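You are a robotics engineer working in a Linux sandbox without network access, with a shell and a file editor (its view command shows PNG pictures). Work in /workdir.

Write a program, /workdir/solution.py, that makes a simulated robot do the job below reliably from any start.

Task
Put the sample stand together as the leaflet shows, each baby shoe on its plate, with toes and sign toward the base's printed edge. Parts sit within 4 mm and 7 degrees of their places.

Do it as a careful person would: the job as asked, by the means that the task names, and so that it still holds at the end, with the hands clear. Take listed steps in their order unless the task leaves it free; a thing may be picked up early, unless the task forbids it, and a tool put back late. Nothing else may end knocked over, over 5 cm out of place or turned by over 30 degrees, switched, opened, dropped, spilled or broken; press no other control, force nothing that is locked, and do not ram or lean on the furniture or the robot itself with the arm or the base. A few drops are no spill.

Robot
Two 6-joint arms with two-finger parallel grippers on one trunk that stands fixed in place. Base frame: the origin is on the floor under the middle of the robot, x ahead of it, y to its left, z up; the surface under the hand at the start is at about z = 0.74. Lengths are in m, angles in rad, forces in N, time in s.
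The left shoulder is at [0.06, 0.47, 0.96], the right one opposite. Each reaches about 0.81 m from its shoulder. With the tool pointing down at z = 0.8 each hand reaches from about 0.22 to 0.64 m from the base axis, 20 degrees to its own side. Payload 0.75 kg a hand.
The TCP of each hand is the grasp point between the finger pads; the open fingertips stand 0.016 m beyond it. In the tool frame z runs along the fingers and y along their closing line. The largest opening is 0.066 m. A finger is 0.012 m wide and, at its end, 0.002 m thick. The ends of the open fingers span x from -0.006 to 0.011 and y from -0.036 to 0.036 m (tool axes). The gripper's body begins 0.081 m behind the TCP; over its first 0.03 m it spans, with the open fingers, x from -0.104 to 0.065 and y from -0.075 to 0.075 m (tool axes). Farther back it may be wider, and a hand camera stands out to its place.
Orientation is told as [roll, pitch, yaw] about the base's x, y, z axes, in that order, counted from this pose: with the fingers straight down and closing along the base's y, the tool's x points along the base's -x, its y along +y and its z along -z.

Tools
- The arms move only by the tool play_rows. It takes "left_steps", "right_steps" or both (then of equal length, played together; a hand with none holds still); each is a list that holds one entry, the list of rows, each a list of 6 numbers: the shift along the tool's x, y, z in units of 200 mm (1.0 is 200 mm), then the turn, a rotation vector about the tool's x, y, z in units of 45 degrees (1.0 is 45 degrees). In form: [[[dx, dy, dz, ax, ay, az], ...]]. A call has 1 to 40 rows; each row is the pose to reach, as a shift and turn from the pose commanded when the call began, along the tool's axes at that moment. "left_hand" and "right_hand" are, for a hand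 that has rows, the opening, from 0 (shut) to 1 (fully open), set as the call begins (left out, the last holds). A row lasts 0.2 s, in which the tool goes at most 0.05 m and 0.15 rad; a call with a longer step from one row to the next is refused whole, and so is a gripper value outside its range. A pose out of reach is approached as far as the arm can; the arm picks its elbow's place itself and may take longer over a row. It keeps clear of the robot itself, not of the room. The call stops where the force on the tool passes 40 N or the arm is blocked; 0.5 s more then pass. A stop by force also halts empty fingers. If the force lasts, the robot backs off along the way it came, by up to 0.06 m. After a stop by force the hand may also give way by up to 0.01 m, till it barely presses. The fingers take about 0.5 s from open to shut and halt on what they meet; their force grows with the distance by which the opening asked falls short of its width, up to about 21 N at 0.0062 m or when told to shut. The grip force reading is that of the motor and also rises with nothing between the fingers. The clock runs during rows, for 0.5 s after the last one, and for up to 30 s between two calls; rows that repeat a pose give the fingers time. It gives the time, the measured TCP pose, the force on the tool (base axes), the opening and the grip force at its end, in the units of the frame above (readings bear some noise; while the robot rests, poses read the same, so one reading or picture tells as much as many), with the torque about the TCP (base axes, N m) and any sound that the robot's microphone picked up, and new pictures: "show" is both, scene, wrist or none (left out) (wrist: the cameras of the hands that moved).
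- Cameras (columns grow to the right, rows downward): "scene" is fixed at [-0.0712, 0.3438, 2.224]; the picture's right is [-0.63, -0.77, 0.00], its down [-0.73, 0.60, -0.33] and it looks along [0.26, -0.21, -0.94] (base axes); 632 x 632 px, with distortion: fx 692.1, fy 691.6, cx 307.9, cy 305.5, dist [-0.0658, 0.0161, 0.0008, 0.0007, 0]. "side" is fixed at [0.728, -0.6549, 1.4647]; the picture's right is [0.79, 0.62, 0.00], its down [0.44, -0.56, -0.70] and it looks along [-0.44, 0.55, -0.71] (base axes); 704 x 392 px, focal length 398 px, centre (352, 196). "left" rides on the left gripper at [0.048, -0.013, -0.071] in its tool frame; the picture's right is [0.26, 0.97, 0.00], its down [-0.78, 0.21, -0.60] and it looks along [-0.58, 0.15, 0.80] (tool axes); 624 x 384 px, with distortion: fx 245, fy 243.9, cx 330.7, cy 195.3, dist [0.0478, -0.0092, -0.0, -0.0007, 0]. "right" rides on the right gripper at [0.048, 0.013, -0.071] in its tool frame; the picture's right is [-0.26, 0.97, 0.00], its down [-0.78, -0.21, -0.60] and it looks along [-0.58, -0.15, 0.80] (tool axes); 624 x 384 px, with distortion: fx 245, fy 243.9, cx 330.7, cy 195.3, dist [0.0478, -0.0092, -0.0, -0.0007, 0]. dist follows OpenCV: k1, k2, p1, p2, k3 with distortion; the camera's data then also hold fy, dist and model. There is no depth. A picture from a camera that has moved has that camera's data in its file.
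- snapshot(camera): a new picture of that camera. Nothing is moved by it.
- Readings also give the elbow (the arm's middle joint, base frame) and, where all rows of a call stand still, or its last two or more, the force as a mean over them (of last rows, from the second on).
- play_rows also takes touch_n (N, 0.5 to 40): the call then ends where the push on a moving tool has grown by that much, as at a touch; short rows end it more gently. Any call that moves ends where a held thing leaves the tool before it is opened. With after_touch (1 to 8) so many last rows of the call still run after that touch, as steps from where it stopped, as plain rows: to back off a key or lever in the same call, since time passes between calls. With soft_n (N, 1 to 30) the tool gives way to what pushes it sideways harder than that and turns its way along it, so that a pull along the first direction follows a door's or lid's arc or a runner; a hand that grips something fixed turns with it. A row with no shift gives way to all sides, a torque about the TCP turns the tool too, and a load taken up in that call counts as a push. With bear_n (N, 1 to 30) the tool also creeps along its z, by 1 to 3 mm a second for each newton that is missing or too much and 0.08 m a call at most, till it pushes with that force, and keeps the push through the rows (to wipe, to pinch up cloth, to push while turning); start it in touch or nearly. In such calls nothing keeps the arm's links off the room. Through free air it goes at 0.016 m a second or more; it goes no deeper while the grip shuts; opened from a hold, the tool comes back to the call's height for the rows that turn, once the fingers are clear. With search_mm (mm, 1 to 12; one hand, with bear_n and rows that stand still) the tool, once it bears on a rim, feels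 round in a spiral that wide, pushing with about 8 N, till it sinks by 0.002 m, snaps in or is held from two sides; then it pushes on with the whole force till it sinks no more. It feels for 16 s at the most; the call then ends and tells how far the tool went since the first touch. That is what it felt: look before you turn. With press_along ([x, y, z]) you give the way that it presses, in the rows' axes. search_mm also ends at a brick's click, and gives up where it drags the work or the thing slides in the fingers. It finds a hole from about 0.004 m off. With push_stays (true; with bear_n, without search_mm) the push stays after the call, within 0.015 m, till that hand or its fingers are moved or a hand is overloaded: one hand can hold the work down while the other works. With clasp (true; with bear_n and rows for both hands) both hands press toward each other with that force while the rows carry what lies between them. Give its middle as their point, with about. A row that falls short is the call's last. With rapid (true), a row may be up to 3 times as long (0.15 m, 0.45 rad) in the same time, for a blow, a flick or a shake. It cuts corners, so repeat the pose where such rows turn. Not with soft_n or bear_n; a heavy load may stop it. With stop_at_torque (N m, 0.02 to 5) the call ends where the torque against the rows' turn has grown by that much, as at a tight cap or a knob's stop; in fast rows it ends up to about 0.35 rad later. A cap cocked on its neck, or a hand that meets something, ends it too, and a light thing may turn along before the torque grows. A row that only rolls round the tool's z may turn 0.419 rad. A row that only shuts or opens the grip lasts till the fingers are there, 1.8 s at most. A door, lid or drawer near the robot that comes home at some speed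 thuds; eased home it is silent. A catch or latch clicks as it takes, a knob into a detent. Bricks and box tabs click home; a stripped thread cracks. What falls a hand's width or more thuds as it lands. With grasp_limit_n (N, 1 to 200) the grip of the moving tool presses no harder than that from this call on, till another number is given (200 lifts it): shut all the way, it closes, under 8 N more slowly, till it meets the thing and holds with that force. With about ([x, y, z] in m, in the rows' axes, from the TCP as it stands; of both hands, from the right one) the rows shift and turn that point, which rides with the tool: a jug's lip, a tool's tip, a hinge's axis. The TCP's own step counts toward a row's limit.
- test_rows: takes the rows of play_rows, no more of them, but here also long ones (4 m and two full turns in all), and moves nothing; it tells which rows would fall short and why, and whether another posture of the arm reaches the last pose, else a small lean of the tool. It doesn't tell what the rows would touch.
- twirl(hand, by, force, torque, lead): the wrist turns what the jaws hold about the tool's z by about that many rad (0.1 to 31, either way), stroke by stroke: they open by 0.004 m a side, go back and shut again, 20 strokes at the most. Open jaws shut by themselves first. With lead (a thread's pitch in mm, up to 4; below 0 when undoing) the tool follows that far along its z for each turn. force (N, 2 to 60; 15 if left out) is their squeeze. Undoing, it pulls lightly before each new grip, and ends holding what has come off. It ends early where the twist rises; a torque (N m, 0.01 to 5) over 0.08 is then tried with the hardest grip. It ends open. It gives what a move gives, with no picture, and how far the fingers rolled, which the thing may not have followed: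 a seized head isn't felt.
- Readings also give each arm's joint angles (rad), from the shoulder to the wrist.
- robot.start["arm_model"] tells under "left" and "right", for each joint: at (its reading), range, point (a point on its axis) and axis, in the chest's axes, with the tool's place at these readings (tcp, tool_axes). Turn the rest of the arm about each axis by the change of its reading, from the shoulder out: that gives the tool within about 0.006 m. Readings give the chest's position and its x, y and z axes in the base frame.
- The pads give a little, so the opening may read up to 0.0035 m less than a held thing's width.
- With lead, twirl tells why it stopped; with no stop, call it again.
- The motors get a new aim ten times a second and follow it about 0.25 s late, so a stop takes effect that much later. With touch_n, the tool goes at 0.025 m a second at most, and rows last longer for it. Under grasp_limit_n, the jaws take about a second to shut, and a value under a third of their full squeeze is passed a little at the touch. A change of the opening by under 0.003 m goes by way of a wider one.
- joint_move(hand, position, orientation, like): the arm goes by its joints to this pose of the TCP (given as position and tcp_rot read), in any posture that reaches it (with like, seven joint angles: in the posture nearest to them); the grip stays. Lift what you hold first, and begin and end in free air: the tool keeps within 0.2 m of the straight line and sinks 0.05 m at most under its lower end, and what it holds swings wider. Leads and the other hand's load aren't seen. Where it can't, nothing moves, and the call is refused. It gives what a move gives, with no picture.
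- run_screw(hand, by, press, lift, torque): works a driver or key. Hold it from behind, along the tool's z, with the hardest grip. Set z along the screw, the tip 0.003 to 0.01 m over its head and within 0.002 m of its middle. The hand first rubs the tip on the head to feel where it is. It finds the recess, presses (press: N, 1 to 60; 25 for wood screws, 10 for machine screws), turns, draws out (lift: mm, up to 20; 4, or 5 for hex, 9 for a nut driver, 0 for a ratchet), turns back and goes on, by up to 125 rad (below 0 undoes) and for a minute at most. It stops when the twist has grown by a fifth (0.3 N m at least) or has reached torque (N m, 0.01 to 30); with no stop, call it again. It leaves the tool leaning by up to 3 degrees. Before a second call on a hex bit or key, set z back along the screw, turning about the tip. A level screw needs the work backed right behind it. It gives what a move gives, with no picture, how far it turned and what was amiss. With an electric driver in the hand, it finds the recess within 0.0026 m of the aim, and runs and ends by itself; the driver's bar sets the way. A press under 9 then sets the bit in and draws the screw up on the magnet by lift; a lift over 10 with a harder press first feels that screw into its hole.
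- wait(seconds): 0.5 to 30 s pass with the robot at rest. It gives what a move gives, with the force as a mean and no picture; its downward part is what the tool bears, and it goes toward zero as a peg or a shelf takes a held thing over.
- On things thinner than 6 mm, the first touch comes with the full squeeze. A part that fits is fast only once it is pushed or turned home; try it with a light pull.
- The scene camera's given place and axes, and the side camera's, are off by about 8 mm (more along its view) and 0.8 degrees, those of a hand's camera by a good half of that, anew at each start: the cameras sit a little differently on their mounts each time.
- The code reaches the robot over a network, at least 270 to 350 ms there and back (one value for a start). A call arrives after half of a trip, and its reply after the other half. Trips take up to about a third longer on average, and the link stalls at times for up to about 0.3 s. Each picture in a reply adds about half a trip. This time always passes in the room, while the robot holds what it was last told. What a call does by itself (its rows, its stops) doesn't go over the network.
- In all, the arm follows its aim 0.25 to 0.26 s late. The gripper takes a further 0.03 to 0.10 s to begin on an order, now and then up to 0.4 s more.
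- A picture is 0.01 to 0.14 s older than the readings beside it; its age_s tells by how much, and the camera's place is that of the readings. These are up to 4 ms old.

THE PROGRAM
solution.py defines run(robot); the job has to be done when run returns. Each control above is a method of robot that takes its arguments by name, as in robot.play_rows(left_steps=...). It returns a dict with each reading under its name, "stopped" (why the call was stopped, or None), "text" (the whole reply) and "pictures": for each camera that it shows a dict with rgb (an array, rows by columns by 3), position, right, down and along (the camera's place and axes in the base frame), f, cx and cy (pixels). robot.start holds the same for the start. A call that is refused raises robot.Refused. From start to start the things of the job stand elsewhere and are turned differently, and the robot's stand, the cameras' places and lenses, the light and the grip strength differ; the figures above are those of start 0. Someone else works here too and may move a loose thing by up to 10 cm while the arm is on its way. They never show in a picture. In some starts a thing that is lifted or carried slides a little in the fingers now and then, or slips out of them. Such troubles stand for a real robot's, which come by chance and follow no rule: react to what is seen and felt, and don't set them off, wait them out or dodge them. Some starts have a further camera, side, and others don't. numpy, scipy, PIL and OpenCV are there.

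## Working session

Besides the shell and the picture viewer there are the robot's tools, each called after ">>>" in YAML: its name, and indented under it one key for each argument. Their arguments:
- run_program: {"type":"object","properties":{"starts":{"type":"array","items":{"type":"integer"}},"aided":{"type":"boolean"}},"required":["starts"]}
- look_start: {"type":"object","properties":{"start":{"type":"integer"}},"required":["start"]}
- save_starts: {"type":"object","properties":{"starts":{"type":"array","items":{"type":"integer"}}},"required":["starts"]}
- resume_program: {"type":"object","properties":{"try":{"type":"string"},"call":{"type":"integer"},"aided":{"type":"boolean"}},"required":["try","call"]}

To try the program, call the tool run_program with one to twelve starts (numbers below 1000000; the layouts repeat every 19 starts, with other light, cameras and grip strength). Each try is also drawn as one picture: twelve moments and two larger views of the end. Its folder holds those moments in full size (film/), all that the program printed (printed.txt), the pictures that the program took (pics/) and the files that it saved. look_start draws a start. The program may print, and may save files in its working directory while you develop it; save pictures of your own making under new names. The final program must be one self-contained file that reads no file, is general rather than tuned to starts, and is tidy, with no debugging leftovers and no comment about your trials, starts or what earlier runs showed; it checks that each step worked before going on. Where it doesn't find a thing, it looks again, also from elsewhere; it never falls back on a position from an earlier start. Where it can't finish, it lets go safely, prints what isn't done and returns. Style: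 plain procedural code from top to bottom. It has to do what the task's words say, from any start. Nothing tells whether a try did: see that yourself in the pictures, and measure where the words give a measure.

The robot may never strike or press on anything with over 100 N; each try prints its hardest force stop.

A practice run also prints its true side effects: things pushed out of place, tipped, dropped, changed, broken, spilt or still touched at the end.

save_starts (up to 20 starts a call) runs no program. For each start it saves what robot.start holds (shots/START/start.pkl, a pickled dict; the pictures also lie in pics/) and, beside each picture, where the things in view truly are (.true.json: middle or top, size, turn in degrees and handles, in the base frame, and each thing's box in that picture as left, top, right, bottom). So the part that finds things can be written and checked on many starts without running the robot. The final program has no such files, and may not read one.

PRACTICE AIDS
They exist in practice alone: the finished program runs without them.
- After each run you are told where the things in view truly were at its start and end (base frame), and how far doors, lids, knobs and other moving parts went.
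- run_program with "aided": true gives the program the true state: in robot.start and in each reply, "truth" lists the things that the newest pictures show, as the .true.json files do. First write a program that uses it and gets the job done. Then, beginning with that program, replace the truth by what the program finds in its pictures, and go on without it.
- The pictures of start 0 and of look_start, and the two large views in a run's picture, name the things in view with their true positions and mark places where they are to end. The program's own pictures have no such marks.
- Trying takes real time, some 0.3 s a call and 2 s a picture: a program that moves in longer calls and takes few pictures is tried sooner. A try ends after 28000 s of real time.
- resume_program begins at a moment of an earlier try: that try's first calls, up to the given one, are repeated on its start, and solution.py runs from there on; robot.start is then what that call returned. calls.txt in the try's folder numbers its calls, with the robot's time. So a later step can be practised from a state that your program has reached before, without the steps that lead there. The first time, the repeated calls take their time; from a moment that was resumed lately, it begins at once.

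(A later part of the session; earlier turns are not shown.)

```bash
cd /workdir; cat src/c_filter.py src/e_find.py; cat build.py; cat pl.py
```

```text
# ---------------------------------------------------------------- what is known, and how well
# Every thing and camera is a node with a pose in its parent (None is the room). An arm is a
# node too: its joints read off by a steady amount plus a drift that changes with posture.

WORLD = Bag()
JOINT_ERROR = np.array([0.015, 0.006, 0.006, 0.03, 0.03, 0.03])
JOINT_DRIFT = np.array([0.0012, 0.0015, 0.002, 0.004, 0.004, 0.005])


def spread(turns, shifts):
    return np.r_[np.broadcast_to(turns, 3), np.broadcast_to(shifts, 3)]


def add_state(sigmas):
    start = len(WORLD.cov)
    WORLD.cov = np.pad(WORLD.cov, (0, len(sigmas)))
    WORLD.cov[start:, start:] = np.diag(np.square(sigmas))
    return slice(start, len(WORLD.cov))


def add_node(name, parent, local, sigmas):
    node = Bag(name=name, side=None, parent=parent, local=local, at=add_state(sigmas))
    WORLD.nodes.append(node)
    return node


def add_arm(side, q):
    arm = Bag(name=side + " hand", side=side, parent=None, q=q, error=np.zeros(12),
              at=add_state(np.r_[JOINT_ERROR, JOINT_DRIFT]))
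    WORLD.nodes.append(arm)
    return arm


def joint_error(arm):
    return arm.error[:6] + arm.error[6:]


def true_joints(arm):
    return arm.q + joint_error(arm)


def where(node):
    if node is None:
        return np.eye(4)
    if node.side:
        return forward(node.side, true_joints(node))
    return where(node.parent) @ node.local


def relative(node, other):
    return inverse(where(other)) @ where(node)


def chain(node):
    return [node] + chain(node.parent) if node else []


def rides_on(node, other):
    return any(n is other for n in chain(node))


def holder_of(part):
    return part.parent if part.parent and part.parent.side else None


def sensitivity(node, other):
    """How the state moves a node against another, as a twist in the node's own axes."""
    h = np.zeros((6, len(WORLD.cov)))
    for sign, start in ((1, node), (-1, other)):
        for n in chain(start):
            h[:, n.at] += sign * (np.tile(joint_twists(n.side, true_joints(n)), 2) if n.side else adjoint(where(n)))
    return adjoint(inverse(where(node))) @ h


def doubt(node, other):
    h = sensitivity(node, other)
    return h @ WORLD.cov @ h.T


def correct(step):
    for node in WORLD.nodes:
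        if node.side:
            node.error = node.error + step[node.at]
        else:
            node.local = node.local @ from_twist(step[node.at])


def measure(h, miss, sigmas):
    """Kalman update: h times the state's error was found to be miss."""
    total = h @ WORLD.cov @ h.T + np.diag(np.square(sigmas))
    gain = np.linalg.solve(total, h @ WORLD.cov).T
    correct(gain @ miss)
    WORLD.cov = WORLD.cov - gain @ total @ gain.T


def believe(node, other, local, sigmas):
    """Take in that a node stands at a pose in another, within sigmas along its own axes."""
    measure(sensitivity(node, other), to_twist(inverse(relative(node, other)) @ local), sigmas)


def loosen(node, sigmas, about=np.eye(4)):
    """The node may have moved in its parent, by so much along the axes of a pose in it."""
    a = adjoint(about)
    WORLD.cov[node.at, node.at] += a @ np.diag(np.square(sigmas)) @ a.T


def relocate(node, parent, local, sigmas):
    """Forget where a node was."""
    node.parent, node.local = parent, local
    WORLD.cov[node.at, :], WORLD.cov[:, node.at] = 0, 0
    loosen(node, sigmas)


def attach(node, parent):
    """Give a node another parent and leave it where it is."""
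    change = np.eye(len(WORLD.cov))
    change[node.at] = sensitivity(node, parent)
    node.local, node.parent = relative(node, parent), parent
    WORLD.cov = change @ WORLD.cov @ change.T


def set_joints(arm, q):
    kept = np.exp(-np.linalg.norm(q - arm.q) / 1.2 - 0.01 * bool(np.any(q != arm.q)))
    drift = slice(arm.at.start + 6, arm.at.stop)
    arm.q, arm.error[6:] = q, arm.error[6:] * kept
    WORLD.cov[drift, :] *= kept
    WORLD.cov[:, drift] *= kept
    WORLD.cov[drift, drift] += np.diag(JOINT_DRIFT**2 * (1 - kept**2))


# ---------------------------------------------------------------- finding things

TABLE_AREA = np.array([(0.19, -0.62), (0.93, 1.0)])
UPRIGHT = np.eye(4)
STANDS_AT = {"sign": 0.006}
# The directions, in its own axes, that may point down once a part has fallen.
FALLS_ON = {"post": [(0, -1, 0)], "plate": [(0, 0.05, 1)], "sign": [(0, 1, 0)],
            "shoe": [(1, -0.08, 0), (-1, -0.08, 0), (0.4, 0.5, 0.77), (-0.4, 0.5, 0.77)]}


def rests_of(kind):
    """How a thing may rest: first as it stands at the start, then fallen, on the table or on the base."""
    lying = []
    for down in FALLS_ON.get(kind.split()[-1], ()):
        rest = pose(Rotation.align_vectors([-Z], [down])[0].as_matrix())
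        corners = apply(rest, SHAPES[kind].corners)
        lying.append(shift(*-(corners.min(0) + corners.max(0))[:2] / 2, -corners[:, 2].min()) @ rest)
    return [shift(z=STANDS_AT.get(kind, 0))] + lying + [shift(z=BASE_TOP) @ rest for rest in [UPRIGHT] + lying if lying]


def add_thing(name, kind):
    thing = WORLD.things[name] = add_node(name, None, np.eye(4), spread(1e-3, 1e-3))
    thing.kind, thing.shape, thing.seen = kind, SHAPES[kind], None
    thing.known, thing.lost, thing.placed = False, False, False
    thing.troubles, thing.puts, thing.misses, thing.sightings, thing.failures = 0, 0, 0, 0, []
    return thing


def middle(thing):
    return apply(where(thing), (thing.shape.low + thing.shape.high)[None] / 2)[0]


def known_depths(view, eye, colour):
    """For each pixel, how far one sees past the known things; nowhere past those of this colour."""
    rays = view.camera.rays @ eye[:3, :3].T
    depth = np.full(len(rays), 9.0)
    for thing in WORLD.things.values():
        if thing.known and thing.kind != "leaflet":
            carried = view.camera.parent and rides_on(thing, view.camera.parent)
            frame = inverse(eye @ relative(thing, view.camera) if carried else where(thing))
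            bounds = np.array([(thing.shape.low, thing.shape.high)])
            start, ways = apply(frame, eye[None, :3, 3])[0], rays @ frame[:3, :3].T
            near = np.flatnonzero(enter_boxes(bounds, start, ways, 0.003) < 9)
            enter = enter_boxes(thing.shape.boxes, start, ways[near], 0.003)
            depth[near] = np.minimum(depth[near], np.where((enter < 9) & (thing.shape.colour == colour), 0, enter))
    return cv2.resize(depth.reshape(view.camera.grid).astype(np.float32), None, fx=COARSE, fy=COARSE)


def colour_evidence(views, colour):
    return [(view, view_pose(view), likeness(smooth(view) ** (1 / GAMMA), view.camera, colour).astype(np.float32),
             known_depths(view, view_pose(view), colour)) for view in views]


def colour_layer(evidence, points):
    """How far the views agree that these points have the colour."""
    total, weight = 0.003, 0.01
    for view, eye, like, depth in evidence:
        seen = apply(inverse(eye), points)
        pixels, distance = project(view.camera, seen), np.linalg.norm(seen, axis=-1)
        clear = (seen[..., 2] > 0.03) & (pixels > 1).all(-1) & (pixels < view.camera.size - 2).all(-1)
        clear &= (sample(view.hidden, pixels) < 0.1) & (sample(depth, pixels) > distance - 0.006)
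        share = clear * np.minimum(1, (0.3 / distance) ** 2)
        total, weight = total + share * sample(like, pixels), weight + share
    return (total / weight).astype(np.float32)


def likely_places(shape, rest, evidence, area, count):
    """Poses at which a shape, resting like this on the table, best fills a patch of its colour."""
    corners = apply(rest, shape.corners)
    radius, foot, top = np.hypot(*corners[:, :2].T).max(), max(corners[:, 2].min(), 0), corners[:, 2].max()
    cell = 0.008 if radius > 0.15 else 0.004
    xs, ys = [np.arange(low - radius - 0.02, high + radius + 0.02, cell) for low, high in area.T]
    half = int(radius / cell) + 5
    heights = list(foot + (top - foot) * np.array([0.1, 0.37, 0.63, 0.9] if top - foot > 0.04 else [0.7]))
    heights += [top + 0.015] * int(top - foot > 0.04)
    layers = [colour_layer(evidence, np.stack(np.meshgrid(xs, ys, [TABLE + z]), -1)[:, :, 0]) for z in heights]
    patch = np.stack(np.meshgrid(*[np.arange(-half, half + 1) * cell] * 2, [0.0]), -1)[:, :, 0]
    cuts = []
    for z in heights:
        local = apply(inverse(rest), patch + Z * min(z, top - 0.003))
        inside = np.min([(local @ p[:, :3].T + p[:, 3]).max(-1) for p in shape.planes], 0) < cell / 2
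        cuts.append(inside.astype(np.float32))
    yaws, scores = np.arange(0, 360, 10 if radius > 0.03 else 30), []
    for yaw in yaws:
        spin, score = cv2.getRotationMatrix2D((half, half), -float(yaw), 1), 0
        for z, layer, cut in zip(heights, layers, cuts):
            inside = cv2.warpAffine(cut, spin, cut.shape)
            ring = cv2.dilate(inside, np.ones((9, 9))) - cv2.dilate(inside, np.ones((3, 3)))
            kernel = -inside / (inside.sum() + 1e-6) / 2 if z > top else inside / (inside.sum() + 1e-6) - ring / (ring.sum() + 1e-6)
            score = score + cv2.filter2D(layer, -1, kernel)
        scores.append(score / min(len(heights), 4))
    scores = np.array(scores)
    scores[:, (ys < area[0, 1]) | (ys > area[1, 1])] = scores[:, :, (xs < area[0, 0]) | (xs > area[1, 0])] = 0
    places, gap = [], int(np.clip(radius * 0.4, 0.02, 0.06) / cell)
    for _ in range(count):
        k, row, column = np.unravel_index(scores.argmax(), scores.shape)
        if scores[k, row, column] < 0.12:
            break
        places.append((scores[k, row, column], shift(xs[column], ys[row], TABLE) @ turn(Z, np.radians(yaws[k])), rest))
        scores[:, max(row - gap, 0):row + gap + 1, max(column - gap, 0):column + gap + 1] = 0
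    return places


def remember():
    return WORLD.cov.copy(), [(n, n.parent, (n.error if n.side else n.local).copy(), n.side and n.q) for n in WORLD.nodes]


def recall(memory):
    WORLD.cov = memory[0].copy()
    for node, parent, value, q in memory[1]:
        node.parent = parent
        if node.side:
            node.error, node.q = value.copy(), q
        else:
            node.local = value.copy()


def track_in(views, thing):
    """Measure a thing in earlier views. Gives how well it fits them, from 0 to 1."""
    now = {arm.side: arm.q for arm in WORLD.arms.values()}
    fitted, size = 0.0, 4.0
    for view in views:
        if view.camera.parent:
            set_joints(view.camera.parent, view.q)
        seen = track(view, thing)
        if seen is not None:
            share = min(thing.fit.size, 40)
            fitted, size = fitted + share * thing.fit.support * (1 if seen else 0.5), size + share
    for side, q in now.items():
        set_joints(WORLD.arms[side], q)
    return fitted / size


def best_views(views, shape, place, count):
    """The views that show most of a shape at this place, and from different sides."""
    worth, sides, chosen = [], [], []
    for view in views:
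        placed = inverse(view_pose(view)) @ place
        points = apply(placed, shape.edges[::7, :3])
        clear = in_frame(view.camera, points) & (sample(view.hidden, project(view.camera, points)[None])[0] < 0.1)
        worth.append(clear.mean() ** 2 / np.linalg.norm(points.mean(0)))
        sides.append(unit(inverse(placed)[:3, 3]))
    worth = np.where(np.array(worth) > 0.15, worth, 0)
    while len(chosen) < count and worth.any():
        best = worth.argmax()
        chosen.append(views[best])
        worth *= 1 - 0.5 * np.exp(-np.sum((sides - sides[best]) ** 2, 1) / 0.2)
        worth[best] = 0
    return chosen


def face_sign(sign, views):
    """Turn the sign round if its purple face shows on the side taken for its back."""
    grid, front = np.array([(x, 0, z) for x in np.linspace(-0.065, 0.065, 9) for z in np.linspace(0.02, 0.064, 5)]), 0
    for view in views:
        placed = inverse(view_pose(view)) @ where(sign)
        pixels = project(view.camera, apply(placed, grid))[None]
        clear = in_frame(view.camera, apply(placed, grid)) & (sample(view.hidden, pixels)[0] < 0.1)
        like = likeness(sample(view.rgb, pixels)[0].astype(np.float32), view.camera, "sign")
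        eye = inverse(placed)[:3, 3] - grid.mean(0)
        front -= (like - 0.3) @ clear * eye[1] / np.linalg.norm(eye) ** 3
    if front < 0:
        change = np.eye(len(WORLD.cov))
        change[sign.at, sign.at] = adjoint(turn(Z, np.pi))
        sign.local, WORLD.cov = sign.local @ turn(Z, np.pi), change @ WORLD.cov @ change.T


def is_sunk(thing):
    """Whether a thing reaches well into the base or the table."""
    base, points = WORLD.things["base"], apply(where(thing), skin(thing.shape)[:, :3])
    return min(points[:, 2].min() - TABLE, box_gaps(apply(inverse(where(base)), points), base.shape.boxes).min()) < -0.008


def locate(thing, views, area=TABLE_AREA, fallen=False, hints=()):
    """Search views for a thing and take in the best place that holds up. False if none does.

    A fallen thing may lean on something, or be at one of the poses hinted at.
    """
    was_known, thing.known = thing.known, False
    evidence, rests = colour_evidence(views, thing.shape.colour), rests_of(thing.kind)[:None if fallen else 1]
    places = [p for rest in rests for p in likely_places(thing.shape, rest, evidence, area, 3)]
    places = sorted(places, key=lambda p: -p[0])[:2 + len(rests)]
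    before, trials, centre = remember(), [], shift(*(thing.shape.low + thing.shape.high) / 2)

    def try_pose(guess, sigmas, about, chosen, bonus, may_sink=not fallen):
        relocate(thing, None, guess, spread(0, 0))
        loosen(thing, sigmas, about)
        support = track_in(chosen, thing) + bonus
        if may_sink or not is_sunk(thing):
            trials.append(Bag(support=support, memory=remember(), place=thing.local, chosen=chosen, bonus=bonus))
            trials.sort(key=lambda trial: -trial.support)
        recall(before)

    for score, spot, rest in places:
        chosen, upright = best_views(views, thing.shape, spot @ rest, 3 + fallen), rest[2, 2] > 0.99
        guesses = shift(np.arange(-3, 4) * 0.013) if thing.kind == "rack" else turn(Z, (0, np.pi))
        if upright and "post" in thing.kind:
            guesses = turn(Z, np.radians(range(0, 180 if thing.kind == "sign post" else 90, 30)))
        lean, height = (0.002, 0.004 if thing.kind in POST_LENGTH else 0.0003) if upright else (0.12, 0.005)
        swing, slide = 0.15 if "post" in thing.kind else 0.08, 0.012 if thing.kind == "base" else 0.005
        for guess in guesses:
            sigmas = spread((lean, lean, swing), (slide, slide, height))
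            try_pose(spot @ guess @ rest, sigmas, inverse(rest), chosen, 0.3 * (score - places[0][0]))
    for hint in hints:
        try_pose(hint, spread(0.08, 0.005), centre, best_views(views, thing.shape, hint, 4), 0, True)
    # A plate has nearly the same outline whichever way up it lies.
    flips = [turn(axis, np.pi) for axis in (X, Y, Z, Y) if thing.kind == "plate"] + [UPRIGHT] * 4
    for leaders in (4, 2) if fallen and len(rests) > 1 else ():
        for trial, flip in product(trials[:leaders], flips):
            guess = trial.place @ centre @ flip @ from_twist(RANDOM.normal(0, spread(0.15, 0.003))) @ inverse(centre)
            try_pose(shift(z=RANDOM.uniform(0, 0.012)) @ guess, spread(0.12, 0.005), centre, trial.chosen, trial.bonus)
    found = bool(trials) and trials[0].support > NEEDED_SUPPORT[thing.shape.colour] + 0.08
    thing.support, thing.known = trials[0].support if trials else 0, was_known or found
    if found:
        recall(trials[0].memory)
        thing.misses = 0
        if thing.kind == "sign":
            face_sign(thing, views)
    return found


def tell_posts_apart(views):
    """The posts differ in length alone: name each by the length that fits it best."""
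    names, before, fits = list(POST_LENGTH), remember(), np.zeros((3, 3))
    posts = [WORLD.things[name] for name in names]
    for i, post in enumerate(posts):
        chosen = best_views(views, SHAPES["long post"], where(post), 4)
        for j, name in enumerate(names):
            post.shape = SHAPES[name]
            relocate(post, None, shift(z=TABLE + 0.002 - post.local[2, 3]) @ post.local, spread((0.002, 0.002, 0.1), 0.003))
            fits[i, j] = track_in(chosen, post)
            recall(before)
        post.shape = SHAPES[post.kind]
    for post, j in zip(posts, linear_sum_assignment(-fits)[1]):
        post.name, post.kind, post.shape = names[j], names[j], SHAPES[names[j]]
        WORLD.things[post.name] = post


def track_all(views, thing):
    """Measure a thing in the views just taken, and note whether it is there. Gives how well it fits."""
    verdicts, support = [], 0
    for view in views:
        if np.linalg.norm(middle(thing) - where(view.camera)[:3, 3]) < (0.6 if thing.kind == "base" else 0.42):
            verdicts.append(track(view, thing))
            if verdicts[-1]:
                support += thing.fit.firmness if holder_of(thing) else thing.fit.support
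    thing.sightings = verdicts.count(True)
    thing.seen = True if thing.sightings else False if False in verdicts else None
    return support


def track_afresh(views, thing, guesses, sigmas, about=UPRIGHT, loyalty=0.0):
    """Measure a thing that may have moved, from several guesses at its pose in its parent.

    With loyalty, it is taken not to have moved unless a guess fits better by that much, nor to
    have moved far unless that fits better again.
    """
    before, best, trials = remember(), (0, None), [(guess, sigmas, -loyalty / 2) for guess in guesses]
    if loyalty:
        trials += [(thing.local, share * sigmas, bonus * loyalty) for share, bonus in ((0, 1), (1, 0), (3, -2))]
    for (guess, looseness, bonus), first in product(trials, range(len(views))):
        thing.local = guess
        loosen(thing, looseness, about)
        support = track_all(views[first:] + views[:first], thing)
        if support and support + bonus > best[0]:
            best = support + bonus, remember(), thing.fit, thing.sightings
        recall(before)
    if best[1]:
        recall(best[1])
        thing.fit, thing.sightings, thing.seen, thing.misses = *best[2:], True, 0
    return bool(best[1])


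def locate_leaflet(leaflet, view):
    """Find the leaning sheet in the scene picture: it is the patch with dark print on white."""
    grey = view.rgb.astype(np.float32).mean(2)
    paper = cv2.morphologyEx(grey, cv2.MORPH_CLOSE, np.ones((7, 7)))
    ink = cv2.GaussianBlur((grey < 0.8 * paper).astype(np.float32), (0, 0), 4)
    clear = view.hidden < 0.1
    bright = np.clip(paper / np.percentile(paper[clear & (ink > 0.1)], 85) * 4 - 2.8, 0, 1)
    like = np.where(clear, cv2.GaussianBlur(bright * (0.35 + np.minimum(ink * 8, 0.65)), (0, 0), 1.5), 0.3).astype(np.float32)
    grid = np.array([(x, y, 0) for x in np.linspace(-1.1, 1.1, 12) for y in np.linspace(-1.14, 1.14, 9)])
    inside = np.abs(grid).max(1) < 1
    points, weight = apply(SHEET, grid * (0.21, 0.1485, 0) + (0, 0.1485, 0)), np.where(inside, 1 / inside.sum(), -0.7 / (~inside).sum())
    centre, span = np.array([0.7, 0.2, -np.pi / 2]), np.array([0.3, 0.9, 0.8])
    for batches in (15, 2, 1, 1):
        x, y, yaw = (centre + span * RANDOM.uniform(-1, 1, (2000 * batches, 3))).T
        places = shift(x, y, TABLE) @ turn(Z, yaw)
        scores = np.concatenate([sample(like, project(view.camera, apply(inverse(view.eye) @ some, points))) @ weight
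                                 for some in np.split(places, batches)])
        centre, span = np.array([x, y, yaw])[:, scores.argmax()], np.minimum(span / 2, (0.05, 0.05, 0.2))
    leaflet.support = scores.max()
    if scores.max() > 0.3:
        relocate(leaflet, None, places[scores.argmax()], spread((0.005, 0.002, 0.05), (0.02, 0.02, 0.001)))
        leaflet.known = True
        track(view, leaflet)
    return leaflet.known
import glob
parts=[open(f).read().strip('\n') for f in sorted(glob.glob('/workdir/src/[a-z]_*.py'))]
open('/workdir/solution.py','w').write('\n\n\n'.join(parts)+'\n')
"""ideal planning through perturbed layouts: python3 pl.py seed count"""
exec(open('ld.py').read())
import re
WORLD.grips={kind: make_grips(kind) for kind in (*HOLES, "plate", *SHOE_PLATES, "sign")}
SRC=[(23,19),(23,20),(23,21),(23,22),(25,42),(25,43),(25,44),(25,45),(25,46),(25,47),(25,48),(25,49),(25,50),(25,51),(21,14),(21,15),(21,16),(21,17),(21,18)]
def free(t,gap):
    b=skin(t.shape); mates=[t]+[WORLD.things[n] for n in {'rack':('medium post','long post'),'sign':('block',)}.get(t.name,())]
    pts=apply(where(t),b[:,:3]) if t.kind!='base' else apply(where(t),np.array([(x,y,.01) for x in np.linspace(-.15,.15,20) for y in np.linspace(-.105,.105,15)]))
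    return clearance(pts[None],.002,obstacles(*mates),table=False)[0]>gap and pts[:,0].min()>.215
def make(seed):
    rng=np.random.default_rng(seed); run,s=SRC[seed%19]; open_run(run,s); K=int(re.search(r'#(\d+) FOUND',open(RUN+'/trace.txt').read())[1])
    load_state(min(k for k in (int(re.search(r'(\d+)look',f)[1]) for f in glob.glob(RUN+'/st/*look.pkl')) if k>K)); T=WORLD.things
    all_=shift(*rng.normal(0,(.012,.03)))
    for t in T.values(): t.local=all_@t.local
    for t in T.values():
        if t.name in('leaflet','block','medium post','long post'): continue
        mates=[t]+[T[n] for n in {'rack':('medium post','long post'),'sign':('block',)}.get(t.name,())]; was=[m.local for m in mates]; c=middle(t)*(1,1,0)
        for k in range(40):
            yaw=rng.choice([0,np.pi,np.pi/2,-np.pi/2])+rng.normal(0,.12) if t.name=='base' else rng.normal(0,.2) if t.name in('rack','sign') else rng.uniform(-np.pi,np.pi)
            M=shift(*c+np.r_[rng.normal(0,.02,2),0])@turn(Z,yaw)@shift(*-c)
            for m,w in zip(mates,was): m.local=M@w
            if free(t,.022): break
        else:
            for m,w in zip(mates,was): m.local=w
    WORLD.table_spots=np.array([middle(t)[:2] for t in T.values() if t.kind not in('leaflet','block')])
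    for a in WORLD.arms.values(): a.error[:]=0; a.q=PARKED[a.side].copy(); a.width=.066
def go(arm,goal,w=None):
    q=solve(arm.side,goal) if goal.ndim==2 else goal
    if plan_travel(arm,q,max(arm.width,w or 0)) is None or joint_room(q)<-.12: raise Trouble(f'no way {arm.side}')
    arm.q=q; arm.width=w or arm.width
def travel(arm,goal,opening=None,**k): go(arm,goal,opening)
def take(arm,part,g):
    go(arm,backed_off(where(part)@g.hand,g.back+.01),g.opening); arm.q=solve(arm.side,where(part)@g.held); arm.width=g.width; attach(part,arm); part.grip=g
def leave(arm,part,place,host):
    arm.q=solve(arm.side,place@inverse(part.local)); attach(part,host); arm.width=part.grip.opening; arm.q=solve(arm.side,backed_off(where(arm),part.grip.back))
def pick(arm,part,g):
    make_way(arm); take(arm,part,g); arm.q=solve(arm.side,shift(z=LIFT)@where(arm))
def put(arm,part,place):
    part.puts+=1; OUT.append('put:'+part.name[:6]); make_way(arm); go(arm,shift(z=LIFT)@place@inverse(part.local)); leave(arm,part,place,None)
def pass_over(arm,part,place,g):
    OUT.append('pass:'+part.name[:6]); make_way(arm); go(arm,place@inverse(part.local)); first=part.grip; take(other_arm(arm),part,g); arm.width=first.opening; arm.q=solve(arm.side,backed_off(where(arm),first.back)); park(arm)
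def set_in(arm,part,i):
    (host,seat),sym=seat_of(part.name),symmetries(part.kind)[i]; make_way(arm); go(arm,shift(z=HOVER)@where(host)@seat@sym@inverse(part.local))
    watch(arm,part,shift(z=0.015)@where(host)@seat@sym,WORLD.things.get(PLATE_POSTS.get(part.name),host))
    if not arm.watched: OUT.append('UNWATCHED:'+part.name[:6])
    leave(arm,part,where(host)@seat@sym,host); part.placed=True
def recover(): pass
_ns=next_step
def next_step(part,goals,least=.003):
    st=_ns(part,goals,least); st.least=getattr(st,'least',least); return st
_cs=choose_step
def choose_step():
    p,st=_cs()
    if st.what in('pick','seat') and st.cost>(12 if st.what=='pick' else 5) or getattr(st,'least',1)<.003: OUT.append(f'{st.what}:{p.name[:6]}={st.cost:.0f}'+('!' if st.least<.003 else ''))
    return p,st
_p=print
def print(*a,**k): OUT.append('!!'+str(a[0]))
if __name__=='__main__':
  for seed in (range(int(sys.argv[1]),int(sys.argv[1])+int(sys.argv[2])) if sys.argv[1][0]!='=' else map(int,sys.argv[2:])):
    make(seed); OUT=[]; t0=time.time(); B=where(WORLD.things['base'])
    try: assemble(); r='ok'
    except Defeat as e:
        r='DEFEAT'; names=str(e).split(': ')[-1].split(', ')
        for n in names if 'left' in str(e) else ():
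            p=WORLD.things[n]; g=WORLD.grips[p.kind]; bl=obstacles(p); G=goals_of(names[0] if n in PLATE_POSTS else n); P=where(p); A=list(WORLD.arms.values())
            c=lambda P,bl,**k:'/'.join(str(int(np.isfinite(grip_costs(a,P,g,bl,LIFT,-.001,**k)[:,slice(None) if k else ~g.rough]).sum())) for a in A)
            r+=f' [{n} ({P[0,3]:.2f},{P[1,3]:.2f},{np.degrees(np.arctan2(P[1,0],P[0,0])):.0f}) r{np.hypot(*(P[:3,3]-SHOULDER["left"])[:2]):.2f} pick {c(P[None],bl,coming=True)} free {c(P[None],obstacles(*WORLD.things.values()),coming=True)} seat {c(G,bl)} free {c(G,None)}]'
    _p(seed,f'({B[0,3]:.2f},{B[1,3]:.2f},{np.degrees(np.arctan2(B[1,0],B[0,0])):.0f})',r,*[o for i,o in enumerate(OUT) if o not in OUT[:i]][:14],f'{time.time()-t0:.0f}s',flush=True)
```

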